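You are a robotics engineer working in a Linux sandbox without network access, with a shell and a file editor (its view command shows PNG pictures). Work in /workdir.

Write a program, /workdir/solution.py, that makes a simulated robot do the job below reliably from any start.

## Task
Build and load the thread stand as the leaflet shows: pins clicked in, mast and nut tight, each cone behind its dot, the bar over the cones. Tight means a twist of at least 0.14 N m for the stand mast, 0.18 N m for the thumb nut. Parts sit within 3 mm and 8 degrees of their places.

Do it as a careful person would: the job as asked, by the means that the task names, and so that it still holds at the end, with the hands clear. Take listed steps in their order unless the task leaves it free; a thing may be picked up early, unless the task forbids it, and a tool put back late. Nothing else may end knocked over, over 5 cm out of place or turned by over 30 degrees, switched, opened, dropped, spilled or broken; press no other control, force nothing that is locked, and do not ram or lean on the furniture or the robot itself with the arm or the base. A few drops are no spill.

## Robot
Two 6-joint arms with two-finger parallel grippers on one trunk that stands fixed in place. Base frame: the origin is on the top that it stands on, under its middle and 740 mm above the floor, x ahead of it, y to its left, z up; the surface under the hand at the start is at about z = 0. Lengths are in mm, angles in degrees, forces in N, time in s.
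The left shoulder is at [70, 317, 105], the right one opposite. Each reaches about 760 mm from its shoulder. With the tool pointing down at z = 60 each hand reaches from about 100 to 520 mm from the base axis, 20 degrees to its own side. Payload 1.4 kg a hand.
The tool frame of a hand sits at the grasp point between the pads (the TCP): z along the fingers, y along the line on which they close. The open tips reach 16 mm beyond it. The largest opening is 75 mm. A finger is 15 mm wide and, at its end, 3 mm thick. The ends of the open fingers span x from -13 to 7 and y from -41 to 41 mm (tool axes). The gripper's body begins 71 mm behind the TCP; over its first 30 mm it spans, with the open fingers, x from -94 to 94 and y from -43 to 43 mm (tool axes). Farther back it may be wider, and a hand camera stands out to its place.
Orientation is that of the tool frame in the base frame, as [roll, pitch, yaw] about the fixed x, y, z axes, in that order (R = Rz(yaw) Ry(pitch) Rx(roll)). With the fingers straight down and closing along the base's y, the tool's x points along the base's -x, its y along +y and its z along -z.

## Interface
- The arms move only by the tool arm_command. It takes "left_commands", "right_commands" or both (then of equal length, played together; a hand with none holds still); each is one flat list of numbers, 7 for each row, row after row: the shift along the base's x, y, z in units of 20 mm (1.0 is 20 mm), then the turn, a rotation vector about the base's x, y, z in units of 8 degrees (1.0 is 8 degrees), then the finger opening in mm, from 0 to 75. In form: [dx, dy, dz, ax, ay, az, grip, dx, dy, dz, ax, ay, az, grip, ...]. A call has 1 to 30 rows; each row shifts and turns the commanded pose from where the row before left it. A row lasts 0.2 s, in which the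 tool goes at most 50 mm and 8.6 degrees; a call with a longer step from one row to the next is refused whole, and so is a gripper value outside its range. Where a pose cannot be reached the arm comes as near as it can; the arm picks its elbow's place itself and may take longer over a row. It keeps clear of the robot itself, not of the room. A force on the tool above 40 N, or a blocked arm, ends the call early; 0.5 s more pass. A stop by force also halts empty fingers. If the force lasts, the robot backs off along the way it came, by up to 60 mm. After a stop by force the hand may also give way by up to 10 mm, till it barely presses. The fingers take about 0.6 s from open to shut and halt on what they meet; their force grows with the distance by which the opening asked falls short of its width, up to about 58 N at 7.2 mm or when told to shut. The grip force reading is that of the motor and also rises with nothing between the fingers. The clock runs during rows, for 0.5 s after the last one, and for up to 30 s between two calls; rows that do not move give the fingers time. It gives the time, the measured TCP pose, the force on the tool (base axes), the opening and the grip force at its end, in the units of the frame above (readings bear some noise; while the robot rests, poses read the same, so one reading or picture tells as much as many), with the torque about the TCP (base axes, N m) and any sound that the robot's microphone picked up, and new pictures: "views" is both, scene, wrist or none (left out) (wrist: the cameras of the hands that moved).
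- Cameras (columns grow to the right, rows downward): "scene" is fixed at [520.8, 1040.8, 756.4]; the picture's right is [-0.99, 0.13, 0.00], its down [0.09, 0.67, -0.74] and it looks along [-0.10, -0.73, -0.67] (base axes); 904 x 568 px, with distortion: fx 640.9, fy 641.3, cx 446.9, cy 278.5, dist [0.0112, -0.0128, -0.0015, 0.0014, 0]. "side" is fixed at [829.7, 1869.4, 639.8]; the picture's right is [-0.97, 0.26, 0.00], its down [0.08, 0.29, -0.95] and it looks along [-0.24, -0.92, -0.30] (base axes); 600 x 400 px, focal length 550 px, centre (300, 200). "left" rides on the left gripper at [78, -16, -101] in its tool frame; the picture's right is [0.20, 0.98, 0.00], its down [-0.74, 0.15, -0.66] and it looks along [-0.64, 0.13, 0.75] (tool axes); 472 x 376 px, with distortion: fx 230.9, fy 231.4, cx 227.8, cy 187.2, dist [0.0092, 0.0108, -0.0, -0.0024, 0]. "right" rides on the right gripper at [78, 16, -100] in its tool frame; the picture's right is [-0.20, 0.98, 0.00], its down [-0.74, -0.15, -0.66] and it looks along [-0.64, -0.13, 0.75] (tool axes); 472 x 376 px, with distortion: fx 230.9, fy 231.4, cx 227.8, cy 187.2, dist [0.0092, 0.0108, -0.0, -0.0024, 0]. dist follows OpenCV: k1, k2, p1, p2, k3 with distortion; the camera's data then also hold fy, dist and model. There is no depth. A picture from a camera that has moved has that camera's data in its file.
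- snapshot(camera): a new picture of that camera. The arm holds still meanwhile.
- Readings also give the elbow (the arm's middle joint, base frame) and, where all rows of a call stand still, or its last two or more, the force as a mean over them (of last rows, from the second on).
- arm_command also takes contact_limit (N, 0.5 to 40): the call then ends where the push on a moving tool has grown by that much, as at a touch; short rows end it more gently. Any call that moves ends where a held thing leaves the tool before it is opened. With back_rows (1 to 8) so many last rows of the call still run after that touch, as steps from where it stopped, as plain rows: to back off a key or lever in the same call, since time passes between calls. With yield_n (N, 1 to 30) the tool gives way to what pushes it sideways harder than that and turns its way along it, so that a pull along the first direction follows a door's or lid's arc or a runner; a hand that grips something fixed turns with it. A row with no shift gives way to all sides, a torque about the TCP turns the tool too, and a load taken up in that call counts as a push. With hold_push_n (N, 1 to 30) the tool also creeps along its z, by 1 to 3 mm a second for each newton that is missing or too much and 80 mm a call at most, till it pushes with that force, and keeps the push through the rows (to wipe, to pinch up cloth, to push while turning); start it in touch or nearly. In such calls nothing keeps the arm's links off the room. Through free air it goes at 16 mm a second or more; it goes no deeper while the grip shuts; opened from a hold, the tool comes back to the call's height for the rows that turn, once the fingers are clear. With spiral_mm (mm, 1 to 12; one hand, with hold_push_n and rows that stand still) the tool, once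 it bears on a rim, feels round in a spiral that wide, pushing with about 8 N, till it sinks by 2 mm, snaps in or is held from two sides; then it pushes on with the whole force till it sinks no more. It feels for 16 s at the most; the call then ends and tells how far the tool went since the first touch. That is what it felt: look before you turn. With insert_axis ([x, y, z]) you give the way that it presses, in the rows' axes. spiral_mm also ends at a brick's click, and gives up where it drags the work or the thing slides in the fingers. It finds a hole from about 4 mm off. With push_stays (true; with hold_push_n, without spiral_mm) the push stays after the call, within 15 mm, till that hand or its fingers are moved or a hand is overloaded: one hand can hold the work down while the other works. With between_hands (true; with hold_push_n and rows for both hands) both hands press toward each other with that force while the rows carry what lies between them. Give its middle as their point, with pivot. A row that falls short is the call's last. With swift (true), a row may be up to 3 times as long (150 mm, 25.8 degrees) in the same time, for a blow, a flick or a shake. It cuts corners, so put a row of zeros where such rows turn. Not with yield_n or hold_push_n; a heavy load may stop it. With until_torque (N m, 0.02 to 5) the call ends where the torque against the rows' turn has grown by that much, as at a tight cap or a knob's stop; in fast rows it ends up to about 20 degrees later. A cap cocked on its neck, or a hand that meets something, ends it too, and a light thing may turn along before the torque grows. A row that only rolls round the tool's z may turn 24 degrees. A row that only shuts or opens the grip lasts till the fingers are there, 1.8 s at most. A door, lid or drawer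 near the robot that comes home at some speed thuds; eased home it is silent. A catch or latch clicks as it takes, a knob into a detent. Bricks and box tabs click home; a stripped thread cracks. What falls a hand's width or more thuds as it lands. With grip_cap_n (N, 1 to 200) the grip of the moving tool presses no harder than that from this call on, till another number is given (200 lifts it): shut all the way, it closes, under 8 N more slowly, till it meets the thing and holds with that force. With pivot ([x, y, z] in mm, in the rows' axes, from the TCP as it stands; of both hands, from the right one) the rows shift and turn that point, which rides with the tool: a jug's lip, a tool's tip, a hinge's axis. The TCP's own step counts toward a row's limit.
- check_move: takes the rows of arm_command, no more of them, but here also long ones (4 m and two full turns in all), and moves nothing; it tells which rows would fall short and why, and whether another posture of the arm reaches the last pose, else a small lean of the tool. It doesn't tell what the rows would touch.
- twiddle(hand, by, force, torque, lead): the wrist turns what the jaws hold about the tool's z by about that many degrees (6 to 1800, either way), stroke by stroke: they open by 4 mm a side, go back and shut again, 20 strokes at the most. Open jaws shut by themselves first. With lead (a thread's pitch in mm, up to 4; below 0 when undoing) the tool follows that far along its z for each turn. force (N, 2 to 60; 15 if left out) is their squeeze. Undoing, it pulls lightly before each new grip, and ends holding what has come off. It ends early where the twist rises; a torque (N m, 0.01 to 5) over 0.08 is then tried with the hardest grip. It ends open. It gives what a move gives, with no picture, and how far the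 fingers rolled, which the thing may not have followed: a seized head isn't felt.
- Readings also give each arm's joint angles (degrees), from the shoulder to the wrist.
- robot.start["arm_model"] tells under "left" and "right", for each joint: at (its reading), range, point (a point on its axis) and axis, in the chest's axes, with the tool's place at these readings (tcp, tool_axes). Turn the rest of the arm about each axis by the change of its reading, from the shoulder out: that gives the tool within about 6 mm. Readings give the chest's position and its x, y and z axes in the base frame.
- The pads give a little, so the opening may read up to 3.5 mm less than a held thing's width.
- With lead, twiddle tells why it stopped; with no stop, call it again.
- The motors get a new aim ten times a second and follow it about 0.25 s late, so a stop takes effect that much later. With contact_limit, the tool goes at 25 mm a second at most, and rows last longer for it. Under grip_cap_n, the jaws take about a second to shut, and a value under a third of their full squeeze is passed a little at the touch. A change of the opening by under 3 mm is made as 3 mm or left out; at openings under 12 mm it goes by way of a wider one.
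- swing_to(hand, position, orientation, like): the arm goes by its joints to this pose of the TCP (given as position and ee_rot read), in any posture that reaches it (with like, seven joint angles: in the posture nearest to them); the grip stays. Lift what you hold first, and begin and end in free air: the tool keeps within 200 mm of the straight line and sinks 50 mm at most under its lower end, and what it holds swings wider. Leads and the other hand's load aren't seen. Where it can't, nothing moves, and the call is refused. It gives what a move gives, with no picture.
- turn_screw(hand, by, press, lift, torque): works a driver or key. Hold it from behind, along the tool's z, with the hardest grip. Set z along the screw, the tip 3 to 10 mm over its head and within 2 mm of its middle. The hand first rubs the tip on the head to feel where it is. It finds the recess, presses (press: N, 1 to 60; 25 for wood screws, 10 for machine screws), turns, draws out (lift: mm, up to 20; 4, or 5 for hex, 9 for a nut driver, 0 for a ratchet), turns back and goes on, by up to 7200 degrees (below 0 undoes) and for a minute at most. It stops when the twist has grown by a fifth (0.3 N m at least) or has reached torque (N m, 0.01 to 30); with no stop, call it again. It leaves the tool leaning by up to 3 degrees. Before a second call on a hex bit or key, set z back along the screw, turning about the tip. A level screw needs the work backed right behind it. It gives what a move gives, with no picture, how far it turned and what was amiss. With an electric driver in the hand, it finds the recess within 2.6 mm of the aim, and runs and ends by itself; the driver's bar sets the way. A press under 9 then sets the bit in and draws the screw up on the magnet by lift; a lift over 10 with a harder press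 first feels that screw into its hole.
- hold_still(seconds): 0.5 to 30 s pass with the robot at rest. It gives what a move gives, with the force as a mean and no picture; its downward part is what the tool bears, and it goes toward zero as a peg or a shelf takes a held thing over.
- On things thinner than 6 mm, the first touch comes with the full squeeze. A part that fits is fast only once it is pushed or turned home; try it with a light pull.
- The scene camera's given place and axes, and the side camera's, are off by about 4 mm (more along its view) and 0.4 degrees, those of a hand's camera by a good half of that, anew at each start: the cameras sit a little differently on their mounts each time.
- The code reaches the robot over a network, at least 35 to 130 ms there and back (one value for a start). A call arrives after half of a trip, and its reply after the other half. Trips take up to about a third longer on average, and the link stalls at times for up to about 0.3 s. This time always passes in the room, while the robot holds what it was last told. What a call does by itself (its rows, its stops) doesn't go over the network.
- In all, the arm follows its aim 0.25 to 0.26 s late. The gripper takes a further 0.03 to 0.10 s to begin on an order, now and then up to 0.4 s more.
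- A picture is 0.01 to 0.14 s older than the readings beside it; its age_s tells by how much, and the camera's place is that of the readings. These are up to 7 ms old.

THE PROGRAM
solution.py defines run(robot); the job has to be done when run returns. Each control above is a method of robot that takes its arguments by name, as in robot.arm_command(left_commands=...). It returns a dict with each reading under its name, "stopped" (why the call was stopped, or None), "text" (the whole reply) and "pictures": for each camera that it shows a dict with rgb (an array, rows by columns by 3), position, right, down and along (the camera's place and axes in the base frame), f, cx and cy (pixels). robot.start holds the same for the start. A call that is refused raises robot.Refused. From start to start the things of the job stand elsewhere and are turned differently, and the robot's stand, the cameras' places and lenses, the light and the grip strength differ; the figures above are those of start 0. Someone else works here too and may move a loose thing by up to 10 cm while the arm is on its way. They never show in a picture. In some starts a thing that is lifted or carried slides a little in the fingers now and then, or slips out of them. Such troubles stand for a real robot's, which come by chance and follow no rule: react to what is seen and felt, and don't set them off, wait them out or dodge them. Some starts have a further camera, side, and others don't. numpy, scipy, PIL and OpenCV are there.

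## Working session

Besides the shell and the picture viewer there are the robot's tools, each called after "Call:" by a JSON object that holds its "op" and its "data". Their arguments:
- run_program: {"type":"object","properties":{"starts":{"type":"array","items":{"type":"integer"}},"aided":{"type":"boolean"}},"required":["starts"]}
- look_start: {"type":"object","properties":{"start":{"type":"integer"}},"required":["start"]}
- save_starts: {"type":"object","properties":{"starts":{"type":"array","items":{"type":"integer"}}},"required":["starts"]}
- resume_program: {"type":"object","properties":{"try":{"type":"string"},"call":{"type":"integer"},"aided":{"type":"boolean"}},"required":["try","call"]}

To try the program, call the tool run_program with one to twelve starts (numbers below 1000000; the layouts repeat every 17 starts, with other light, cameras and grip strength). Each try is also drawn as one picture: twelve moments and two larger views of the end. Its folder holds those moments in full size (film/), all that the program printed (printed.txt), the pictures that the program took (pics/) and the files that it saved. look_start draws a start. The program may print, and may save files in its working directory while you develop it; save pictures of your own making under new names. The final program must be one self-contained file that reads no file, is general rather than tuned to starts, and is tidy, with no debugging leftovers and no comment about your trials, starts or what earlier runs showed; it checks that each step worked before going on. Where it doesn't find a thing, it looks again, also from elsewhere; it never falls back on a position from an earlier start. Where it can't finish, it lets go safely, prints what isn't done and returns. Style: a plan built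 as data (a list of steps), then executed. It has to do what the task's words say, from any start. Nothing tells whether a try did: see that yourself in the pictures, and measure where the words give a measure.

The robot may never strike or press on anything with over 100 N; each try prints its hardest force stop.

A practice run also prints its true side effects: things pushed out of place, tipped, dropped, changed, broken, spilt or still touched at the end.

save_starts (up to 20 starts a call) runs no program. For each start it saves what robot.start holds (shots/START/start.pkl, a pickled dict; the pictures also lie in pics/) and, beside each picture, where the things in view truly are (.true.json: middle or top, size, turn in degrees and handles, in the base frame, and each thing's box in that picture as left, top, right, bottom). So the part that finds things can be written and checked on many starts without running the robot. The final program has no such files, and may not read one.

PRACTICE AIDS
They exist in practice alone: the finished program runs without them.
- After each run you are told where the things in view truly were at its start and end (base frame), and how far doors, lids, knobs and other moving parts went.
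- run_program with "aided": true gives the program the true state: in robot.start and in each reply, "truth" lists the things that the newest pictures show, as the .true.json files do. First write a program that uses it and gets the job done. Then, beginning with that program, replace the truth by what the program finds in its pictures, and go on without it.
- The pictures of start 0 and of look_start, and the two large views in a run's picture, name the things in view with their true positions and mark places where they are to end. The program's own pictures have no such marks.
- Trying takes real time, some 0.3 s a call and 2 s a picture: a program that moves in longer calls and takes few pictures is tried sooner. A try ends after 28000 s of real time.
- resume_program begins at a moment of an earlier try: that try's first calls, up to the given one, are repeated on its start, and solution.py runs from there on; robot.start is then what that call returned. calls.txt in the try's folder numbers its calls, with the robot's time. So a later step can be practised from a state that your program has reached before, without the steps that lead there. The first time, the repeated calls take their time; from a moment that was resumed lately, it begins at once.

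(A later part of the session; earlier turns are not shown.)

```bash
cd /workdir && cat dev/src/30_belief.py dev/src/40_vision.py
```

```text
# ---------------------------------------------------------------- what is known, and how well

class Belief:
    """The joint covariance of all frames' errors."""

    def __init__(self):
        self.cov = np.zeros((0, 0))
        self.frames = []

    def admit(self, frame, sigma):
        start = len(self.cov)
        self.cov = np.pad(self.cov, (0, len(sigma)))
        frame.index = np.arange(start, len(self.cov))
        self.frames.append(frame)
        self.reset(frame.index, sigma)

    def reset(self, index, sigma):
        self.cov[index] = 0
        self.cov[:, index] = 0
        self.loosen(index, sigma)

    def loosen(self, index, sigma):
        self.cov[index, index] += np.square(sigma)

    def nudge(self, change):
        for frame in self.frames:
            if change[frame.index].any():
                frame.nudge(change[frame.index])

    def observe(self, slopes, miss, sigma):
        """Learn that slopes @ errors equals miss."""
        slopes = np.atleast_2d(slopes)
        gain = self.cov @ slopes.T @ np.linalg.inv(
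            slopes @ self.cov @ slopes.T + np.eye(len(slopes)) * np.square(sigma))
        self.cov = self.cov - gain @ slopes @ self.cov
        self.nudge(gain @ np.atleast_1d(miss))

    def drop_last(self):
        start = self.frames.pop().index[0]
        self.cov = self.cov[:start, :start]

    def save(self):
        return self.cov.copy(), [frame.value.copy() for frame in self.frames]

    def restore(self, saved):
        self.cov = saved[0].copy()
        for frame, value in zip(self.frames, saved[1]):
            frame.value = value.copy()


def spread(xy=0.0, z=0.0, tilt=0.0, yaw=0.0):
    return np.array([xy, xy, z, tilt * DEG, tilt * DEG, yaw * DEG])


class Frame:
    """An uncertain pose relative to a parent frame (None: the robot's base frame)."""

    def __init__(self, belief, parent, value, sigma):
        self.belief, self.parent, self.value = belief, parent, value
        belief.admit(self, sigma)

    def pose(self):
        return self.parent.pose() @ self.value if self.parent else self.value

    def at(self, point=(0, 0, 0)):
        return carry(self.pose(), point)

    def nudge(self, change):
        self.value = self.value @ pose(change[:3], rot(change[3:]))

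    def twists(self):
        """How each error moves this frame: rows of shift at the base's origin, then of turn."""
        out = self.parent.twists() if self.parent else np.zeros((6, len(self.belief.cov)))
        T = self.pose()
        out[:3, self.index[:3]] = out[3:, self.index[3:]] = T[:3, :3]
        out[:3, self.index[3:]] = np.cross(T[:3, 3], T[:3, :3].T).T
        return out


class Joints:
    """An arm's read angles, put right by a lasting offset and a changing play in each joint."""

    OFFSET = np.array([0.4, 0.4, 0.4, 0.6, 0.6, 0.6])
    PLAY = np.array([0.15, 0.15, 0.15, 0.25, 0.25, 0.25])

    def __init__(self, belief, side, q):
        self.belief, self.side, self.q, self.value = belief, side, q, np.zeros(12)
        self.cached = (None, None)
        belief.admit(self, np.r_[self.OFFSET, self.PLAY])

    def update(self, q):
        """Take a new reading; the play is forgotten as far as the joints have moved."""
        keep = np.exp(-(np.abs(q - self.q) + 0.1 * norm(q - self.q)) / 2) * 0.97
        play, cov = self.index[6:], self.belief.cov
        self.value[6:] *= keep
        cov[play] *= keep[:, None]
        cov[:, play] *= keep
        self.belief.loosen(play, self.PLAY * np.sqrt(1 - keep ** 2))
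        self.q = q

    def error(self):
        return self.value[:6] + self.value[6:]

    def solved(self):
        q = self.q + self.error()
        if not np.array_equal(q, self.cached[0]):
            self.cached = q, [a[0] for a in forward(self.side, q)]
        return self.cached[1]

    def pose(self):
        return self.solved()[0]

    def nudge(self, change):
        self.value = self.value + change

    def twists(self):
        _, points, axes = self.solved()
        out = np.zeros((6, len(self.belief.cov)))
        out[:, self.index] = np.tile(np.c_[np.cross(points, axes), axes].T * DEG, 2)
        return out


class Thing(Frame):
    """A thing on the table, on another thing or in a hand; its origin is the middle of its foot."""

    def __init__(self, belief, kind, parent, value, sigma, colour=None):
        super().__init__(belief, parent, value, sigma)
        self.kind, self.colour = kind, colour
        self.name = f"{colour} {kind}" if colour else kind
        self.shape = cone_shape(colour) if kind == "cone" else SHAPES[kind]

    def put(self, parent, value, sigma):
        """Forget the thing's place and give it a new one."""
        self.parent, self.value = parent, value
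        self.belief.reset(self.index, sigma)

    def hand_over(self, parent):
        """From now on the thing rides with another frame; what is known of its place is kept."""
        T = self.pose()
        twists = self.twists() - (parent.twists() if parent else 0)
        twists[:3] -= np.cross(T[:3, 3], twists[3:].T).T
        change = np.eye(len(self.belief.cov))
        change[self.index] = np.vstack([T[:3, :3].T @ twists[:3], T[:3, :3].T @ twists[3:]])
        self.belief.cov = change @ self.belief.cov @ change.T
        self.parent, self.value = parent, inv(parent.pose()) @ T if parent else T

    def outline(self, eye, step):
        return self.shape.outline(eye, step)


class Fingers:
    """The open fingers as a mark by which a hand's camera finds its place on the hand."""

    shape = None

    def __init__(self, tool, gap):
        self.pose, self.twists, self.gap = tool.pose, tool.twists, gap

    def outline(self, eye, step):
        rows = []
        for finger, (a, b) in itertools.product((-1, 1), FINGER_EDGES):
            points = (np.linspace(a, b, 16) + (0, self.gap / 2, 0)) * (1, finger, 1)
            tangent = unit(points[-1] - points[0])
            outward = finger * unit(np.cross(points[0] - eye, tangent))
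            rows += [np.r_[p, tangent, outward, CONTRAST["dark"], 0] for p in points]
        return np.array(rows)


# ---------------------------------------------------------------- seeing

WOOD = np.array([128.0, 95.0, 65.0])
HUES = {"wood": (0.28, -0.35), "grey": (0.0, 0.0), "mint": (-0.22, -0.06), "yellow": (0.15, -1.2),
        "green": (-0.8, -0.7), "red": (1.3, 0.0), "blue": (-0.5, 0.6), "pink": (0.65, 0.22)}
TONES = [*HUES, "white", "dark"]


def camera_pose(picture):
    u, _, vt = np.linalg.svd(np.array([picture[k] for k in ("right", "down", "along")], float).T)
    return pose(picture["position"], u @ vt)


class View:
    """A picture, with the frame of its camera and what blocks its sight."""

    def __init__(self, picture, camera, balls):
        self.camera, self.balls, self.frozen = camera, balls, None
        self.focal = np.array([picture["f"], picture.get("fy", picture["f"])])
        self.centre = np.array([picture["cx"], picture["cy"]])
        self.lens = np.array(picture.get("dist", np.zeros(5)), float)
        self.image = cv2.GaussianBlur(picture["rgb"].astype(np.float32), (0, 0), 0.7)
        self.size = np.array(self.image.shape[1::-1])
        self.covered = np.zeros(self.image.shape[:2], np.uint8)
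        self.labels, self.mask, self.maps, self.support = None, None, {}, {}

    def pose(self):
        return self.camera.pose() if self.frozen is None else self.frozen

    def pixels(self, local):
        depth = np.maximum(local[..., 2], 1.0)
        x, y = local[..., 0] / depth, local[..., 1] / depth
        r2 = np.minimum(x * x + y * y, 4)
        k1, k2, p1, p2, k3 = self.lens
        grow = 1 + r2 * (k1 + r2 * (k2 + r2 * k3)) + 2 * (p1 * y + p2 * x)
        return np.stack([x * grow + p2 * r2, y * grow + p1 * r2], -1) * self.focal + self.centre

    def project(self, points):
        return self.pixels(carry(inv(self.pose()), points))

    def cover(self, pieces):
        """Mask the convex hulls of sets of points."""
        for piece in pieces:
            hull = cv2.convexHull(self.project(piece).clip(-2000, 2000).round().astype(np.int32))
            cv2.fillConvexPoly(self.covered, hull, 1)
        self.covered = cv2.dilate(self.covered, np.ones((7, 7), np.uint8))

    def lookup(self, array, uv):
        u, v = np.moveaxis(np.clip(uv + 0.5, 0, self.size - 1).astype(int), -1, 0)
        return array[v, u]

    def inside(self, uv):
        return ((uv > 3) & (uv < self.size - 4)).all(-1)

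    def behind_robot(self, points):
        eye = self.pose()[:3, 3]
        centres, rays = self.balls[:, :3] - eye, unit(points - eye)
        along = rays @ centres.T
        miss = (centres ** 2).sum(1) - along ** 2
        return ((miss < self.balls[:, 3] ** 2) & (along > 0)
                & (along < norm(points - eye)[:, None])).any(1)

    def hidden(self):
        """The mask of all that the robot hides."""
        if self.mask is None:
            self.mask = self.covered.copy()
            local = carry(inv(self.pose()), self.balls[:, :3])
            for uv, depth, radius in zip(self.pixels(local), local[:, 2], self.balls[:, 3]):
                if depth > 2 * radius:
                    cv2.circle(self.mask, uv.clip(-4000, 4000).astype(int).tolist(),
                               int(self.focal[0] * (radius + 3) / depth), 1, -1)
        return self.mask

    def balance(self, gain):
        """Bring the table's wood to its usual colour; returns the gain, for views without wood."""
        x, y = np.meshgrid(np.arange(100, 620, 8.0), np.arange(-500, 500, 8.0))
        uv = self.project(np.c_[x.ravel(), y.ravel(), 0 * x.ravel()])
        r, g, b = colours = self.lookup(self.image, uv[self.inside(uv)]).T
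        wood = (r > 1.14 * g) & (r < 1.8 * g) & (g > 1.14 * b) & (g < 2.2 * b)
        if wood.sum() > 150:
            gain = WOOD / np.median(colours[:, wood], 1)
        self.image *= gain.astype(np.float32)
        return gain

    def tones(self):
        """Each pixel's index in TONES."""
        if self.labels is None:
            r, g, b = np.moveaxis(np.log(self.image + 8), -1, 0)
            self.labels = np.argmin([(r - g - x) ** 2 + (b - g - y) ** 2
                                     for x, y in HUES.values()], 0).astype(np.uint8)
            level, grey = self.image.max(2), self.labels == TONES.index("grey")
            self.labels[grey & (level > 135)] = TONES.index("white")
            self.labels[grey & (level < 85) | (level < 35)] = TONES.index("dark")
        return self.labels

    def wood_edges(self):
        """How much of an edge there is at each pixel, away from the coloured and white things."""
        if "edges" not in self.maps:
            level = np.log(self.image.mean(2) + 8)
            slope = np.hypot(cv2.Sobel(level, -1, 1, 0), cv2.Sobel(level, -1, 0, 1))
            gaudy = ~np.isin(self.tones(), [TONES.index(t) for t in ("wood", "grey", "dark")])
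            gaudy = cv2.morphologyEx(gaudy.astype(np.uint8), cv2.MORPH_OPEN, np.ones((4, 4)))
            slope[cv2.dilate(gaudy, np.ones((7, 7))) > 0] = 0.1
            self.maps["edges"] = cv2.GaussianBlur(slope.clip(0, 0.5), (0, 0), 1)
        return self.maps["edges"]


def strength(difference, contrast):
    """How well colour steps from outside to inside an edge agree with its tone."""
    signed = (difference * contrast).sum(-1)
    return np.where(contrast.any(-1), signed, norm(difference) * 0.8)


class Edges:
    """The outline points of a group of things that a view shows."""

    def __init__(self, view, group, others):
        self.view, self.group = view, group
        eye = view.pose()[:3, 3]
        rows, owner = [], []
        for k, thing in enumerate(group):
            T = thing.pose()
            local_eye = carry(inv(T), eye)
            found = thing.outline(local_eye, 4 * max(norm(local_eye), 110) / view.focal[0])
            if thing.shape:
                near = found[:, :3] + 1.2 * unit(found[:, 6:9])
                far = near + 60 * unit(near - local_eye)
                found = found[(found[:, 12] == 0) | ~thing.shape.blocks(near, far)
                              | ~found[:, 9:12].any(1)]
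            points = carry(T, found[:, :3])
            uv = view.project(points)
            keep = view.inside(uv) & ((points - eye) @ view.pose()[:3, 2] > 20)
            if thing.shape:
                keep &= (view.lookup(view.covered, uv) == 0) & ~view.behind_robot(points)
            rows.append(np.c_[found, points, found[:, 3:6] @ T[:3, :3].T,
                              found[:, 6:9] @ T[:3, :3].T][keep])
            owner += [k] * keep.sum()
        rows, owner = np.vstack(rows), np.array(owner, int)
        for thing in others:
            if len(rows):
                to_local = inv(thing.pose())
                free = ~thing.shape.blocks(carry(to_local, rows[:, 13:16]), carry(to_local, eye))
                rows, owner = rows[free], owner[free]
        self.local, self.contrast, self.owner = rows[:, :3], rows[:, 9:12], owner
        points = rows[:, 13:16]
        uv = view.project(points)
        self.normal = unit(view.project(points + 0.1 * rows[:, 16:19]) - uv)[:, ::-1] * [1, -1]
        outward = view.project(points + 0.1 * rows[:, 19:22]) - uv
        self.normal *= np.where((outward * self.normal).sum(1) < 0, -1, 1)[:, None]

    def __len__(self):
        return len(self.owner)

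    def points(self):
        poses = np.array([thing.pose() for thing in self.group])[self.owner]
        return np.einsum("nij,nj->ni", poses[:, :3, :3], self.local) + poses[:, :3, 3]

    def slopes(self):
        """How each point's pixel moves with each error of the belief."""
        view, points = self.view, self.points()
        T = view.pose()
        local = carry(inv(T), points)
        by_point = (T[:3, :2].T - (local[:, :2] / local[:, 2:])[:, :, None] * T[:3, 2]) \
            * (view.focal / local[:, 2:])[:, :, None]
        by_twist = np.concatenate([by_point, np.cross(points[:, None], by_point)], 2)
        own = view.camera.twists() * (view.frozen is None)
        out = np.zeros((len(self), 2, own.shape[1]))
        for k, thing in enumerate(self.group):
            out[self.owner == k] = by_twist[self.owner == k] @ (thing.twists() - own)
        return out

    def agreement(self, uv, width, pick=slice(None)):
        """The share of the points that lie on a fitting colour step, for trial sets of pixels."""
        step = width * self.normal[pick]
        difference = (self.view.lookup(self.view.image, uv - step)
                      - self.view.lookup(self.view.image, uv + step))
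        return np.clip(strength(difference, self.contrast[pick]) / 45, -0.3, 1).mean(-1)

    def search(self, reach):
        """The picture's edge next to each point: its pixel, its offset and a weight."""
        uv = self.view.project(self.points())
        s = np.arange(-reach - 1, reach + 1.01, 0.5)
        line = (uv[:, None] + s[:, None] * self.normal[:, None]).astype(np.float32)
        colours = cv2.remap(self.view.image, line, None, cv2.INTER_CUBIC,
                            borderMode=cv2.BORDER_REPLICATE)
        g = strength(colours[:, :-2] - colours[:, 2:], self.contrast[:, None])
        peak = (g[:, 1:-1] >= g[:, 2:]) & (g[:, 1:-1] > g[:, :-2]) & (g[:, 1:-1] > 2.5)
        merit = peak * np.sqrt(g[:, 1:-1].clip(0)) * np.exp(-(s[2:-2] / reach) ** 2)
        best, row = merit.argmax(1), np.arange(len(uv))
        a, b, c = (g[row, best + k] for k in range(3))
        offset = s[best + 2] + np.clip(0.25 * (a - c) / np.minimum(a - 2 * b + c, -1e-6), -0.3, 0.3)
        weight = np.clip(b / 12, 0, 1) * (merit.max(1) > 0)
        return uv + offset[:, None] * self.normal, offset, weight

    def support(self):
        """For each thing of the group: its number of points, and the share that lie on edges."""
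        if not len(self):
            return [(0, 0.0)] * len(self.group)
        _, offset, weight = self.search(2)
        good = (np.abs(offset) < 1.1) & (weight > 0.3)
        return [(int((self.owner == k).sum()), good[self.owner == k].sum()
                 / max((self.owner == k).sum(), 1)) for k in range(len(self.group))]


def rough_fit(edges, cov, limit):
    """Try the errors that move the outline most on a grid; returns the best, and the grid's step."""
    pick = slice(None, None, max(1, len(edges) // 200))
    slopes = edges.slopes()[pick]
    values, vectors = np.linalg.eigh(cov)
    root = vectors * np.sqrt(values.clip(0))
    across = np.einsum("nk,nkj->nj", edges.normal[pick], slopes) @ root
    values, vectors = np.linalg.eigh(across.T @ across / len(across))
    sizes, modes = np.sqrt(values[:-5:-1].clip(1e-9)), root @ vectors[:, :-5:-1]
    reach, step = np.minimum(3 * sizes, limit), 1.2
    while np.prod(2 * (reach / step).astype(int) + 1) > 4000:
        step *= 1.15
    grid = np.array(list(itertools.product(*(np.arange(-n, n + 1) for n in
                                             (reach / step).astype(int))))) * step / sizes
    uv = edges.view.project(edges.points()[pick]) + np.einsum("nkj,hj->hnk", slopes @ modes, grid)
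    merit = edges.agreement(uv, 0.6 + 0.8 * step, pick) - 0.008 * (grid ** 2).sum(1)
    return modes @ grid[merit.argmax()], step


def fit(belief, view, group, others, needed=0.5, leeway=1000.0):
    """Update the belief from the group's outline in a view, if enough of it lies on edges.
    The outline is sought within leeway mm. Returns each thing's number of visible outline points and
    the share of them on edges."""
    edges = Edges(view, group, others)
    if len(edges) < 15:
        return [(0, 0.0)] * len(group)
    saved, cov = belief.save(), belief.cov
    total, step = np.zeros(len(cov)), np.inf
    limit = leeway * view.focal[0] / np.median(norm(edges.points() - view.pose()[:3, 3]))
    for _ in range(3):
        if step > 2 and len(edges) >= 15:
            change, step = rough_fit(edges, cov, min(limit, 2.5 * step))
            belief.nudge(change)
            total += change
            edges = Edges(view, group, others)
    for k, reach in enumerate((5, 4, 3, 2.5, 2, 1.5)):
        if len(edges) < 15:
            belief.restore(saved)
            return [(0, 0.0)] * len(group)
        target, _, weight = edges.search(reach)
        H = np.einsum("nk,nkj->nj", edges.normal, edges.slopes())
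        miss = ((target - view.project(edges.points())) * edges.normal).sum(1)
        change = np.zeros(len(cov))
        for _ in range(3):
            weighted = H.T * weight / (1 + ((miss - H @ change) / (0.3 * reach)) ** 2)
            gain = cov @ np.linalg.inv(np.eye(len(cov)) + weighted @ H @ cov)
            change = gain @ (weighted @ (miss + H @ total)) - total
        belief.nudge(change)
        total += change
        if k in (1, 3):
            edges = Edges(view, group, others)
    support = edges.support()
    if sum(n * share for n, share in support) < needed * len(edges):
        belief.restore(saved)
    else:
        belief.cov = (gain + gain.T) / 2
    return support
```

```bash
cd /workdir && cat dev/src/45_find.py dev/src/50_world.py
```

```text
# ---------------------------------------------------------------- finding things anew

CELL = 4.0
MAP_X, MAP_Y = np.meshgrid(np.arange(-60, 860, CELL), np.arange(-760, 760, CELL), indexing="ij")
# Level cuts through a thing (z, half width, half length or 0 if round, tone), and the band of
# bare table round its foot (half width, half length).
CUTS = {"plate": ([(12, 56, 168, "mint")], (70, 183)),
        "bar": ([(8, 8, 146, "white")], (20, 160)),
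        "cone": ([(15, 22, 0, None), (50, 20, 0, None), (85, 17, 0, None)], (36, 0)),
        "holder": ([(2, 25, 0, "white"), (20, 13, 0, "white"), (37, 11, 0, "white")], (36, 0)),
        "cushion": ([(25, 11, 0, "pink")], (28, 0)),
        "nut": ([(6, 10, 0, "dark"), (15, 10, 0, "dark")], (24, 0)),
        "mast": ([(135, 8, 0, "dark"), (152, 8, 0, "dark")], None)}


def stencil(half_width, half_length, yaw, band=False):
    """Weights that average a map over a disc or a turned rectangle, or a band round it."""
    reach = int(np.hypot(half_width, half_length) / CELL) + 3
    x, y = CELL * np.mgrid[-reach:reach + 1, -reach:reach + 1]
    c, s, _ = towards(yaw)
    depth = (np.maximum(np.abs(c * x + s * y) - half_width, np.abs(c * y - s * x) - half_length)
             if half_length else np.hypot(x, y) - half_width)
    weights = (np.abs(depth - CELL) <= CELL if band else depth <= 0).astype(np.float32)
    return weights / weights.sum()


def tone_map(view, z):
    """The tone that a view shows at each cell of a level plane; -1 where it shows none."""
    if z not in view.maps:
        local = carry(inv(view.pose()), np.stack([MAP_X, MAP_Y, 0 * MAP_X + z], -1))
        uv = view.pixels(local)
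        seen = view.inside(uv) & (local[..., 2] > 30) & (view.lookup(view.hidden(), uv) == 0)
        view.maps[z] = np.where(seen, view.lookup(view.tones(), uv), -1).astype(np.int8)
    return view.maps[z]


def evidence(views, z, values, otherwise):
    """The mean worth of the tones that the views show at each cell of a level plane."""
    table = np.array([values.get(tone, otherwise) for tone in TONES] + [0], np.float32)
    maps = [tone_map(view, z) for view in views]
    return sum(table[m] for m in maps) / (sum(m >= 0 for m in maps) + 0.3).astype(np.float32)


def candidates(views, kind, colour=None, count=6):
    """The poses on the table at which the views' tones best suit a thing."""
    cuts, band = CUTS[kind]
    tone = cuts[0][3] or colour
    layers = [evidence(views, z, {tone: 1, "wood": -1}, -0.2) for z, *_ in cuts]
    ground = evidence(views, 0, {tone: -1, "wood": 1}, 0)
    best, best_yaw = np.full(MAP_X.shape, -9.0), np.zeros(MAP_X.shape)
    for yaw in range(0, 180, 3) if cuts[0][2] else [0]:
        inner = np.mean([cv2.filter2D(layer, -1, stencil(*cut[1:3], yaw))
                         for layer, cut in zip(layers, cuts)], 0)
        outer = cv2.filter2D(ground, -1, stencil(*band, yaw, True)) if band else 0
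        merit = np.where(inner > 0.1, inner + 0.7 * outer, -9)
        best_yaw[merit > best] = yaw
        best = np.maximum(best, merit)
    found = []
    while len(found) < count and best.max() > 0.25:
        k = np.unravel_index(best.argmax(), best.shape)
        found.append(pose((MAP_X[k], MAP_Y[k], 0), yaw=best_yaw[k]))
        best[np.hypot(MAP_X - MAP_X[k], MAP_Y - MAP_Y[k]) < 30] = -9
    return found


def rack_candidates(views):
    """For each likely collar of the mast, the turn of the rack that suits the views' edges best."""
    across = np.linspace(-110, 110, 12)
    marks = [(x, y, z) for x in (-24.3, 24.3) for y in across for z in (0, 9.5)]
    marks += [(x, y, z) for x in (-5, 5) for y in RACK_PINS for z in (18, 26, 50, 65, 80, 90)]
    found = []
    for T in candidates(views, "mast", count=4):
        poses = [T @ pose(yaw=yaw) @ pose((0, -RACK_MAST, 0)) for yaw in range(0, 360, 2)]
        points, merit = np.array([carry(P, marks) for P in poses]), 0
        for view in views:
            uv = view.project(points)
            seen = view.inside(uv) & (view.lookup(view.hidden(), uv) == 0)
            merit += (view.lookup(view.wood_edges(), uv) * seen).sum(1) / (seen.sum(1) + 20)
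        peaks = np.flatnonzero((merit > np.roll(merit, 1)) & (merit >= np.roll(merit, -1)))
        found += [(merit[k], poses[k]) for k in peaks]
    return [T for _, T in sorted(found, key=lambda pair: -pair[0])[:6]]


def dot_colours(views, T):
    """The thread colour that the views show at each dot of a plate at T, and how clearly."""
    votes = np.zeros((len(STATIONS), len(TONES)))
    for view, x, y in itertools.product(views, (-4, 0, 4), (-4, 0, 4)):
        uv = view.project(carry(T, [(DOT_X + x, station + y, PLATE_TOP) for station in STATIONS]))
        seen = view.inside(uv) & (view.lookup(view.hidden(), uv) == 0)
        votes[range(len(STATIONS)), view.lookup(view.tones(), uv)] += seen
    votes[:, TONES.index("red")] += votes[:, TONES.index("pink")]
    order = max(itertools.permutations(THREAD_COLOURS),
                key=lambda o: sum(v[TONES.index(c)] for v, c in zip(votes, o)))
    return order, np.array([v[TONES.index(c)] for v, c in zip(votes, order)])


# ---------------------------------------------------------------- the robot and its surroundings

LOOSE = [("holder", None)] * 4 + [("cone", c) for c in THREAD_COLOURS] \
    + [("bar", None), ("nut", None), ("cushion", None)]
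IN_RACK = [("mast", pose((0, RACK_MAST, RACK_FLOOR)), spread(0.6, 0.1, 0.7))] \
    + [("pin", pose((0, y, RACK_FLOOR)), spread(0.5, 0.1, 1)) for y in RACK_PINS]
LEAFLET_ON_EASEL = pose((-55, 0, 130), rot((0, -60 * DEG, 0)))


class Arm:
    """An arm's read joint angles (q), those it was told (aim), and where its tool truly is."""

    def __init__(self, belief, side, start):
        self.side, self.held, self.grip = side, None, OPEN
        self.joints = Joints(belief, side, self.angles_in(start))
        self.tool = Frame(belief, self.joints, pose(), spread(3, 3, 3, 3))
        mount = inv(self.joints.pose()) @ camera_pose(start["pictures"][side])
        self.camera = Frame(belief, self.tool, mount, spread(2, 3.5, 0.25, 0.25))
        self.read(start)
        self.aim = self.q.copy()
        self.lag = np.outer([-1, 1], [0.3, 0.6, 0.7, 0.6, 0.45, 0.45])

    def angles_in(self, reply):
        R = Rotation.from_euler("xyz", reply[f"{self.side}_ee_rot"], degrees=True).as_matrix()
        q = inverse(self.side, pose(reply[f"{self.side}_position"], R))[0]
        coarse = np.delete(reply[f"{self.side}_joint angles"], 2)
        return q if np.abs(q - coarse).max() < 1.5 else coarse

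    def read(self, reply):
        self.q, self.gap = self.angles_in(reply), reply[f"{self.side}_finger_gap"]
        self.force = np.array(reply[f"{self.side}_force"])
        self.torque = np.array(reply[f"{self.side}_torque"])
        self.joints.update(self.q)

    def angles_for(self, T):
        """The readings at which the tool truly is at these poses."""
        return inverse(self.side, T @ inv(self.tool.value)) - self.joints.error()

    def tool_at(self, q):
        return forward(self.side, q + self.joints.error())[0] @ self.tool.value

    def balls_at(self, q, hand):
        """The given balls of the hand followed by those of the links, for rows of readings."""
        T, points, axes = forward(self.side, q + self.joints.error())
        T = T @ self.tool.value
        centres = hand[:, :3] @ T[:, :3, :3].transpose(0, 2, 1) + T[:, None, :3, 3]
        radii = np.broadcast_to(hand[:, 3:], (len(T), len(hand), 1))
        return np.concatenate([np.dstack([centres, radii]), link_balls(points, axes, self.side)], 1)

    def balls(self):
        return np.vstack([self.balls_at(self.q, hand_balls(self.side, self.gap))[0],
                          foot_balls(self.side)])


class World:
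    """Keeps track of the robot and the things from readings and pictures."""

    def __init__(self, robot):
        self.robot, self.belief, start = robot, Belief(), robot.start
        self.arms = {side: Arm(self.belief, side, start) for side in SIGN}
        self.scene = Frame(self.belief, None, camera_pose(start["pictures"]["scene"]),
                           spread(4, 7, 0.4, 0.4))
        self.gains = {name: np.ones(3) for name in start["pictures"]}
        self.things, self.plate, self.rack, self.dots = [], None, None, None
        for side, arm in self.arms.items():
            view = self.view(side, start["pictures"][side])
            fit(self.belief, view, [Fingers(arm.tool, arm.gap)], [])

    def call(self, control, **arguments):
        reply = getattr(self.robot, control)(**arguments)
        if "left_position" in reply:
            for arm in self.arms.values():
                arm.read(reply)
        return reply

    def other(self, arm):
        return self.arms["left" if arm.side == "right" else "right"]

    def all(self, kind, colour=None):
        return [t for t in self.things if t.kind == kind and t.colour == colour]

    def add(self, kind, parent, value, sigma, colour=None):
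        self.things.append(Thing(self.belief, kind, parent, value, sigma, colour))
        return self.things[-1]

    def view(self, name, picture):
        arm = self.arms.get(name)
        balls = np.vstack([POLE_BALLS] + [a.balls() for a in self.arms.values() if a is not arm])
        view = View(picture, arm.camera if arm else self.scene, balls)
        if arm:
            view.cover([carry(arm.tool.pose(), piece) for piece in hand_outlines(name, arm.gap)])
        self.gains[name] = view.balance(self.gains[name])
        return view

    def look(self, name, picture=None):
        """Take a picture and learn from it; view.support tells how well each thing fitted."""
        picture = picture or self.call("snapshot", camera=name)["pictures"][name]
        view = self.view(name, picture)
        for thing in self.things:
            if thing.parent is None:
                self.belief.loosen(thing.index, spread(0.1, yaw=0.03))
        self.match(view, [t for t in self.things if t.kind != "easel"], 0.4)
        view.frozen = view.pose()
        return view

    def match(self, view, group, needed, leeway=1000.0):
        support = fit(self.belief, view, group, self.things, needed, leeway) if group else []
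        view.support.update(zip(group, support))
        return support

    def trial(self, views, group, needed=0.55, leeway=10.0):
        """Fit a group to views; returns its number of visible outline points and the share of
        them that lie on edges, both counted over the views that show it best."""
        ranked = sorted(views, key=lambda view: -len(Edges(view, group, self.things)))[:3]
        for view in ranked:
            self.match(view, group, needed, leeway)
        support = [s for view in ranked for s in Edges(view, group, self.things).support()]
        count = sum(n for n, _ in support)
        return count, sum(n * share for n, share in support) / max(count, 1)

    def best_of(self, views, group, poses, needed=0.62, enough=0.85):
        """Move the first of a group to that one of the poses from which the group fits best."""
        best, kept, saved = needed, None, self.belief.save()
        for T in poses:
            group[0].put(None, T, spread(40, 0.1, 0.03, 4 * bool(group[0].shape.slabs)))
            count, share = self.trial(views, group)
            if count >= 25 and share > best:
                best, kept = share, self.belief.save()
            self.belief.restore(saved)
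            if best > enough:
                break
        if kept:
            self.belief.restore(kept)
        return kept is not None

    def vacant(self, T, thing):
        """Whether a thing could stand at T without cutting into others or the robot's feet."""
        point = carry(T, [(0, 0, 4)])
        feet = np.vstack([POLE_BALLS[:1], *(foot_balls(side)[:1] for side in SIGN)])
        return (norm(feet[:, :2] - point[:, :2]) > 60).all() and all(
            other.shape.distance(carry(inv(other.pose()), point))[0] > 8
            for other in self.things if other is not thing and other.parent is not thing)

    def locate(self, views, thing):
        """Look for a thing all over the table; it keeps its old place if it is not found."""
        if thing.kind == "rack":
            group = [thing] + [t for t in self.things if t.parent is thing]
            return self.best_of(views, group, rack_candidates(views), 0.5, 0.65)
        poses = [T for T in candidates(views, thing.kind, thing.colour, 9) if self.vacant(T, thing)]
        if thing.kind == "plate":
            group = [thing] + [t for t in self.things if t.parent is thing]
            poses = [T @ pose(yaw=yaw) for T in poses[:2] for yaw in (0, 180)]
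            return self.best_of(views, group, poses, 0.65, 1)
        return self.best_of(views, [thing], poses[:4])

    def discover(self, views, kind, colour=None, riders=()):
        """Add a thing, with those that ride on it, if the views show one."""
        count = len(self.things)
        thing = self.add(kind, None, pose((0, 0, -500)), spread(), colour)
        for rider, value, sigma in riders:
            self.add(rider, thing, value, sigma)
        if self.locate(views, thing):
            return thing
        while len(self.things) > count:
            self.things.pop()
            self.belief.drop_last()
        return None
```

```bash
cd /workdir && cat dev/src/60_move.py; cat dev/log.py dev/base.py dev/build.py
```

```text
# ---------------------------------------------------------------- keeping clear

BACK_OF_TABLE = 350.0  # in the plate's frame
TRAVEL_MARGIN = 18.0


class Space:
    """The room that one arm has, with its fingers at some gap and perhaps a load in them."""

    def __init__(self, world, arm, gap, load=None, ignore=(), floor=0.0, alone=False):
        self.arm, self.floor = arm, floor
        self.hand = hand_balls(arm.side, gap)
        if load is None and arm.held:
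            load = (arm.held, arm.held.value)
        if load:
            balls = load[0].shape.balls()
            self.hand = np.vstack([self.hand, np.c_[carry(load[1], balls[:, :3]), balls[:, 3]]])
            ignore = (*ignore, load[0])
        self.solids = [(inv(t.pose()), t.shape) for t in world.things if t not in ignore]
        self.back = inv(world.plate.pose())[0] if world.plate else np.zeros(4)
        other = world.other(arm)
        self.robot = np.vstack([POLE_BALLS, foot_balls(other.side) if alone else other.balls()])

    def clearance(self, q):
        """The least distance from anything, for rows of readings; -99 where out of range."""
        q = np.atleast_2d(q)
        out, valid = np.full(len(q), -99.0), joint_margin(q) > 1.5
        if not valid.any():
            return out
        balls = self.arm.balls_at(q[valid], self.hand)
        centres, radii = balls[..., :3].reshape(-1, 3), balls[..., 3].ravel()
        gaps = np.minimum(centres[:, 2], BACK_OF_TABLE - centres @ self.back[:3] - self.back[3])
        for to_local, shape in self.solids:
            local = carry(to_local, centres)
            near = ((local[:, 2] < shape.height + radii + 40)
                    & (norm(local[:, :2]) < shape.radius + radii + 40))
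            if near.any():
                gaps[near] = np.minimum(gaps[near], shape.distance(local[near]))
        gaps = (gaps - radii).reshape(len(balls), -1)
        count = len(self.hand)
        hand = balls[:, :count]
        low = (hand[..., 2] - hand[..., 3]).min(1) - self.floor
        outer = np.concatenate([hand[:, ::3], balls[:, count - 1:]], 1)
        apart = cdist(outer[..., :3].reshape(-1, 3), self.robot[:, :3]) - self.robot[:, 3]
        apart = (apart.min(1).reshape(len(balls), -1) - outer[..., 3]).min(1) - 12
        foot = np.broadcast_to(foot_balls(self.arm.side), (len(balls), 2, 4))
        own = np.concatenate([balls[:, -10:], foot], 1)
        inner = (norm(hand[:, :, None, :3] - own[:, None, :, :3]) - hand[:, :, None, 3]
                 - own[:, None, :, 3]).min((1, 2))
        out[valid] = np.min([gaps.min(1), low, apart, inner], 0)
        return out

    def marks(self, q):
        """A few points of the arm, side by side, whose shift measures the length of a move."""
        balls = self.arm.balls_at(q, np.array([(0, 0, 0, 0), (80, 0, -100, 0), (0, 60, -60, 0)]))
        return balls[:, [0, 1, 2, 5], :3].reshape(len(balls), -1) / 2

    def passable(self, a, b, margin, ends=(99, 99)):
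        """Whether the straight way in joint space is clear; near tight ends less will do."""
        length = norm(np.diff(self.marks(np.linspace(a, b, 5)), axis=0)).sum()
        t = np.linspace(0, 1, 3 + int(length / 9))
        needed = np.minimum(margin, np.minimum(ends[0] - 1 + 0.12 * length * t,
                                               ends[1] - 1 + 0.12 * length * (1 - t)))
        q = a + t[:, None] * (b - a)
        return all((self.clearance(q[k::4]) > needed[k::4]).all() for k in (2, 0, 1, 3))

    def route(self, start, goal, rng, margin=TRAVEL_MARGIN):
        """The shortest clear chain of postures over a random road map, or None."""
        ends = self.clearance([start, goal])
        if self.passable(start, goal, margin, ends):
            return [goal]
        near = []
        for T in self.arm.tool_at(np.array([start, goal])):
            for k in range(70):
                by = rng.normal(size=3) * k * [0.8, 0.8, 0] + UP * rng.uniform(10, 50 + 2 * k)
                lean = -T[:3, 1] * rng.uniform(0, 0.5 * k) * DEG + UP * rng.normal() * k * 0.4 * DEG
                near.append(shifted(turned(T, lean, T[:3, 3]), by))
        nodes = np.vstack([self.arm.angles_for(np.array(near)), postures(self.arm, rng, 250)])
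        nodes = np.vstack([start, goal, nodes[self.clearance(nodes) > margin + 3]])
        ends = np.r_[ends, np.full(len(nodes), 99)]
        marks = self.marks(nodes)
        cost, clear = cdist(marks, marks) + 0.6 * cdist(nodes, nodes) + 25, set()
        cost *= 1 + cost / 3000
        for _ in range(500):
            length, before = dijkstra(cost, indices=1, return_predecessors=True)
            if not np.isfinite(length[0]):
                break
            chain = [0]
            while chain[-1] != 1:
                chain.append(before[chain[-1]])
            for a, b in zip(chain, chain[1:]):
                if (a, b) not in clear and not self.passable(*nodes[[a, b]], margin, ends[[a, b]]):
                    cost[a, b] = cost[b, a] = 0
                    break
                clear.add((a, b))
            else:
                return list(nodes[chain[1:]])
        return None


def postures(arm, rng, count, heights=(130, 380), reach=(170, 520)):
    """Random postures with the fingers' closing line level."""
    azimuth = -SIGN[arm.side] * rng.uniform(-75, 100, count)
    poses = [tool_pose(arm_base(arm.side) * [1, 1, 0] + rng.uniform(*reach) * towards(a)
                       + UP * rng.uniform(*heights), a + rng.normal() * 35, rng.uniform(5, 65))
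             for a in azimuth]
    q = arm.angles_for(np.array(poses))
    return q[(joint_margin(q) > 4) & (q[:, 1] > -40)]


# ---------------------------------------------------------------- moving

def rows_along(side, start, path, pace):
    """The angles at which the rows end that lead through a list of angles, easing in and out."""
    fine = np.vstack([start] + [np.linspace(a, b, 2 + int(np.abs(b - a).max() * 2))[1:]
                                for a, b in zip([start, *path], path)])
    T = forward(side, fine)[0]
    turns = Rotation.from_matrix(T[1:, :3, :3] @ T[:-1, :3, :3].transpose(0, 2, 1)).magnitude()
    steps = np.maximum(norm(np.diff(T[:, :3, 3], axis=0)), turns / DEG * 5.5)
    steps = np.maximum(steps, np.abs(np.diff(fine, axis=0)).max(1) * 4.5) + 1e-9
    way = np.r_[0, np.cumsum(steps)]
    middle = way[1:] - steps / 2
    speed = np.minimum(pace, np.sqrt(40 + 22 * np.minimum(middle, way[-1] - middle)))
    clock = np.r_[0, np.cumsum(steps / speed)]
    ticks = np.linspace(0, clock[-1], 2 + int(clock[-1]))[1:]
    return np.stack([np.interp(ticks, clock, angles) for angles in fine.T], 1)


def commands(side, start, ends, grips):
    T = forward(side, np.vstack([start, ends]))[0]
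    turns = Rotation.from_matrix(T[1:, :3, :3] @ T[:-1, :3, :3].transpose(0, 2, 1)).as_rotvec()
    rows = np.c_[np.diff(T[:, :3, 3], axis=0) / 20, turns / DEG / 8, np.broadcast_to(grips, len(ends))]
    return {f"{side}_commands": rows.ravel().tolist()}


class Mover(World):
    """Moves the arms: along planned routes, along lines, and in fine steps."""

    def __init__(self, robot):
        super().__init__(robot)
        self.rng = np.random.default_rng(0)

    def play(self, arm, ends, grips=None, **options):
        """Command one row for each set of angles."""
        grips = np.broadcast_to(arm.grip if grips is None else grips, len(ends))
        for k in range(0, len(ends), 30):
            part = slice(k, k + 30)
            reply = self.call("arm_command", **options,
                              **commands(arm.side, arm.aim, ends[part], grips[part]))
            arm.aim, arm.grip = ends[part][-1], float(grips[part][-1])
            if reply["stopped"] or "out of reach" in reply["text"]:
                arm.aim = arm.q.copy()
                return {**reply, "stopped": reply["stopped"] or "out of reach"}
        return reply

    def follow(self, arm, path, pace=40.0, **options):
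        reply = self.play(arm, rows_along(arm.side, arm.aim, path, pace), **options)
        if reply["stopped"] and not options:
            raise Trouble(f"the {arm.side} arm was stopped: {reply['stopped']}")
        return reply

    def set_grip(self, arm, gap, **options):
        return self.play(arm, arm.aim[None], gap, **options)

    def line(self, arm, T):
        """Readings along the straight line from the tool's pose to T."""
        start = arm.tool.pose()
        count = 1 + int(norm(T[:3, 3] - start[:3, 3]) / 10 + angle_between(start, T) / 4)
        q = arm.angles_for(np.array([blend(start, T, (k + 1) / count) for k in range(count)]))
        if joint_margin(q).min() < 0:
            raise Trouble(f"the {arm.side} arm cannot reach along its line")
        return q

    def steer(self, arm, T, pace=12.0, **options):
        """Go straight to T, leading each joint by as much as its friction made it lag before."""
        before, path = arm.q, self.line(arm, T)
        steps = np.diff(np.vstack([before, path]), axis=0)
        aims, aim = [], arm.aim
        for q, step in zip(path, steps):
            aim = np.where(np.abs(step) < 0.03, aim + step, q + np.where(step > 0, *arm.lag[::-1]))
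            aims.append(aim)
        reply = self.follow(arm, aims, pace, **options)
        if not options:
            way, lag = np.sign(steps[-1]), arm.aim - arm.q
            stuck = (arm.q - before) * way < 0.03
            for j in np.flatnonzero(np.abs(steps[-1]) >= 0.03):
                k = int(way[j] > 0)
                arm.lag[k, j] = lag[j] + 0.05 * way[j] if stuck[j] else \
                    0.3 * arm.lag[k, j] + 0.7 * lag[j]
        return reply

    def settle(self, arm, T, within, point=(0, 0, 0), tries=8):
        """Steer until a point of the tool is that near to where T has it, sideways."""
        for _ in range(tries):
            miss = carry(T, point) - arm.tool.at(point)
            if norm(miss[:2]) < within and abs(miss[2]) < 2 + within \
                    and angle_between(T, arm.tool.pose()) < 1.5:
                return True
            self.steer(arm, T)
        return False

    def travel(self, arm, goal, gap=None, floor=0.0):
        """Go to a posture by a clear route; the other arm makes way if it has to."""
        gap = arm.gap if gap is None else gap
        for attempt in range(4):
            space = Space(self, arm, max(gap, arm.gap), floor=floor)
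            apart = Space(self, arm, max(gap, arm.gap), floor=floor, alone=True)
            if attempt == 1 or space.clearance(goal) < min(apart.clearance(goal)[0], 35):
                self.make_way(self.other(arm), arm, goal, floor)
                space = Space(self, arm, max(gap, arm.gap), floor=floor)
            path = space.route(arm.q, goal, self.rng, TRAVEL_MARGIN - 3 * attempt)
            if path:
                if not arm.held:
                    arm.grip = gap
                return self.follow(arm, path, 28 if arm.held else 42)
        raise Trouble(f"there is no clear way for the {arm.side} arm")

    def make_way(self, arm, user, goal, floor=0.0):
        """Draw an arm back to a posture far from where the other one is and wants to be."""
        space = Space(self, arm, arm.gap, floor=floor)
        q = postures(arm, self.rng, 400, (240, 320), (170, 300))
        q = q[space.clearance(q) > TRAVEL_MARGIN + 12]
        wanted = user.balls_at(np.linspace(user.q, goal, 4), hand_balls(user.side, OPEN)[::6])
        mine = arm.balls_at(q, space.hand[::6])
        apart = cdist(mine[..., :3].reshape(-1, 3), wanted[..., :3].reshape(-1, 3))
        merit = apart.reshape(len(q), -1).min(1).clip(0, 330) - 0.6 * np.abs(q[:, 0] - 10) \
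            - 0.4 * np.abs(q[:, 4] - 90) - 0.3 * np.abs(q[:, 5])
        for k in np.argsort(-merit)[:3]:
            path = space.route(arm.q, q[k], self.rng)
            if path:
                self.follow(arm, path)
                return

    def rise(self, arm):
        """Lift a hand from its first pose to above all that stands on the table."""
        T, base = arm.tool.pose(), arm_base(arm.side)
        azimuth = bearing(T[:3, 3] - base)
        lifted = tool_pose(T[:3, 3] + 55 * UP, bearing(-T[:3, 0]), 18)
        high = tool_pose(base * [1, 1, 0] + 290 * towards(azimuth) + 265 * UP, azimuth, 35)
        self.follow(arm, [*self.line(arm, lifted), arm.angles_for(high)[0]], 25)

    def vantage(self, arms, points, worth, floor=0.0):
        """The arm and posture from which a hand's camera sees the most worth of some points."""
        best = (0, None, None)
        for arm in arms:
            q = postures(arm, self.rng, 500, (max(floor, 60) + 30, 330), (150, 460))
            q = q[Space(self, arm, arm.gap, floor=floor).clearance(q) > TRAVEL_MARGIN + 4]
            for angles, T in zip(q, arm.tool_at(q) @ arm.camera.value):
                merit = worth @ sight(T, points) / (1 + norm(angles - arm.q) / 900)
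                best = max(best, (merit, arm, angles), key=lambda entry: entry[0])
        return best[1:]


def sight(camera, points):
    """How well a hand's camera shows points, in the part of its picture clear of the fingers."""
    x, y, z = carry(inv(camera), points).T
    rays = points - camera[:3, 3]
    steep = np.clip(-unit(rays)[:, 2] / 0.6, 0, 1)
    return ((np.abs(x) < 0.9 * z) & (y > -0.7 * z) & (y < -0.2 * z)) * steep \
        * np.clip(380 / norm(rays), 0, 1) ** 2


import pickle, time
np.set_printoptions(precision=2,suppress=True,linewidth=170)
class Log:
    def __init__(s,robot):
        s.r=robot;s.start=robot.start;s.Refused=robot.Refused;s.f=open('log.pkl','wb');s.n=0;s.t=0;s.tag=None;s.hook=None
        pickle.dump(('start',{},robot.start,None),s.f)
    def __getattr__(s,name):
        def f(**k):
            r=getattr(s.r,name)(**k);s.n+=1;s.t=r.get('t',s.t)
            pickle.dump((name,k,r,s.tag),s.f);s.f.flush()
            if r.get('stopped') or 'out of reach' in r.get('text',''): print('  #',s.n,name,'STOP',r.get('stopped'),[l for l in r['text'].split('\n') if 'reach' in l])
            return r
        return f
import numpy as np, cv2, pickle, time
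from scipy.spatial.transform import Rotation as Ro
np.set_printoptions(precision=2,suppress=True,linewidth=170)
def rot(v): return cv2.Rodrigues(np.asarray(v,float))[0]
def rotvec(R): return Ro.from_matrix(R).as_rotvec()
R0=np.diag([-1.,1,-1])
def orient(psi,theta): return rot([0,0,np.radians(psi)])@rot([0,-np.radians(theta),0])@R0
def rpy(e): return Ro.from_euler('xyz',e,degrees=True).as_matrix()
SG={'left':1.,'right':-1.}
LO=np.array([-148,-88,2,-88,2,-118.]);HI=np.array([173,118,175,88,178,118.])
def fk(side,q,links=False):
    s=SG[side];q=np.radians(q)
    P=[np.array(p,float) for p in [(60,300*s,64),(80,300*s,105),(80,300*s,369),(20,300*s,614),(20,300*s,688),(20,300*s,688),(64,133.7*s,688)]]
    A=[np.array(a,float) for a in [(0,0,-s),(0,1,0),(0,1,0),(0,1,0),(-s,0,0),(0,1,0)]]
    T=np.array([[1,0,0],[0,0,-s],[0,s,0.]])
    R=np.eye(3);p=P[0];out=[p];ax=[]
    for j in range(6):
        ax.append(R@A[j]);R=R@rot(A[j]*q[j]);p=p+R@(P[j+1]-P[j]);out.append(p)
    return (p,R@T,np.array(out),np.array(ax)) if links else (p,R@T)
def ik(side,p,R):
    s=SG[side];Q=p-44*R[:,0]-166.3*R[:,2]-np.array([60,300*s,105.])
    az=np.arctan2(Q[1],Q[0]);e=np.array([np.cos(az),np.sin(az),0]);n=np.array([-e[1],e[0],0])
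    z=R[:,2];lat=z@n;u=z-lat*n;u/=np.linalg.norm(u)
    W=Q-74*u;r=W@e-20;h=W[2];d=np.hypot(r,h);L1,L2=264.,np.hypot(60,245)
    c=(d*d-L1*L1-L2*L2)/(2*L1*L2)
    if abs(c)>1: return None
    b=np.arccos(c);q2=np.arctan2(r,h)-np.arctan2(L2*np.sin(b),L1+L2*c);q3=b+np.arctan2(60,245)
    q4=np.arctan2(u@e,u[2])-q2-q3;q4=(q4+np.pi)%(2*np.pi)-np.pi
    q5=np.arccos(-s*lat)
    x0=np.cross(n,u);y0=np.cross(z,x0)
    q6=-s*np.arctan2(R[:,0]@y0,R[:,0]@x0)
    return np.degrees([-s*az,q2,q3,q4,q5,q6])
def margin(q): return -99 if q is None else min((q-LO).min(),(HI-q).min(),q[2]-13.76)
def q6(r,side): return np.array(r[side+'_joint angles'])[[0,1,3,4,5,6]]
class Log:
    def __init__(s,robot):
        s.r=robot;s.start=robot.start;s.Refused=robot.Refused;s.f=open('log.pkl','wb');s.last=robot.start;s.n=0
        pickle.dump(('start',{},robot.start,None),s.f);s.tag=None
    def __getattr__(s,name):
        def f(**k):
            r=getattr(s.r,name)(**k);s.n+=1
            pickle.dump((name,k,r,s.tag),s.f);s.f.flush()
            if 'left_position' in r: s.last=r
            return r
        return f
def readlog(d):
    out=[]
    with open(d+'/log.pkl','rb') as f:
        while True:
            try: out.append(pickle.load(f))
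            except EOFError: return out
class Arm:
    def __init__(s,robot,side):
        s.r=robot;s.side=side;s.p,s.R=s.read();s.grip=s.r.last[side+'_finger_gap']
    def read(s):
        r=s.r.last;return np.array(r[s.side+'_position']),rpy(r[s.side+'_ee_rot'])
    def go(s,p=None,R=None,grip=None,step=30,astep=6,hold=0,**k):
        p=s.p if p is None else np.array(p,float);R=s.R if R is None else R
        if grip is not None:s.grip=grip
        d=p-s.p;w=np.degrees(rotvec(R@s.R.T))
        n=int(max(1,np.ceil(np.linalg.norm(d)/step),np.ceil(np.linalg.norm(w)/astep)))
        rows=[list(d/n/20)+list(w/n/8)+[s.grip]]*n+[[0]*6+[s.grip]]*hold
        s.p,s.R=p,R
        for i in range(0,len(rows),30):
            s.r.tag=(s.side,p,R)
            kk=dict(k)
            if i+30<len(rows): kk.pop('views',None)
            r=s.r.arm_command(**{s.side+'_commands':[float(x) for row in rows[i:i+30] for x in row]},**kk)
            if r['stopped']: print('STOP',r['stopped']);break
        return r
    def show(s,t=''):
        p,R=s.read();r=s.r.last
        print(t,s.side[0],'t%.1f'%r['t'],'cmd',s.p,'err',p-s.p,np.degrees(rotvec(R@s.R.T)),'F',r[s.side+'_force'],'T',r[s.side+'_torque'],'gap',r[s.side+'_finger_gap'],r[s.side+'_gripper_force'])
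import glob,sys
src=''.join(open(f).read() for f in sorted(glob.glob('/workdir/dev/src/*.py')))
open('/workdir/dev/sol.py','w').write(src)
if len(sys.argv)>1:
    extra=''.join(open(f).read() for f in sys.argv[1:] if f!='-')
    open('/workdir/solution.py','w').write(src+extra)
```

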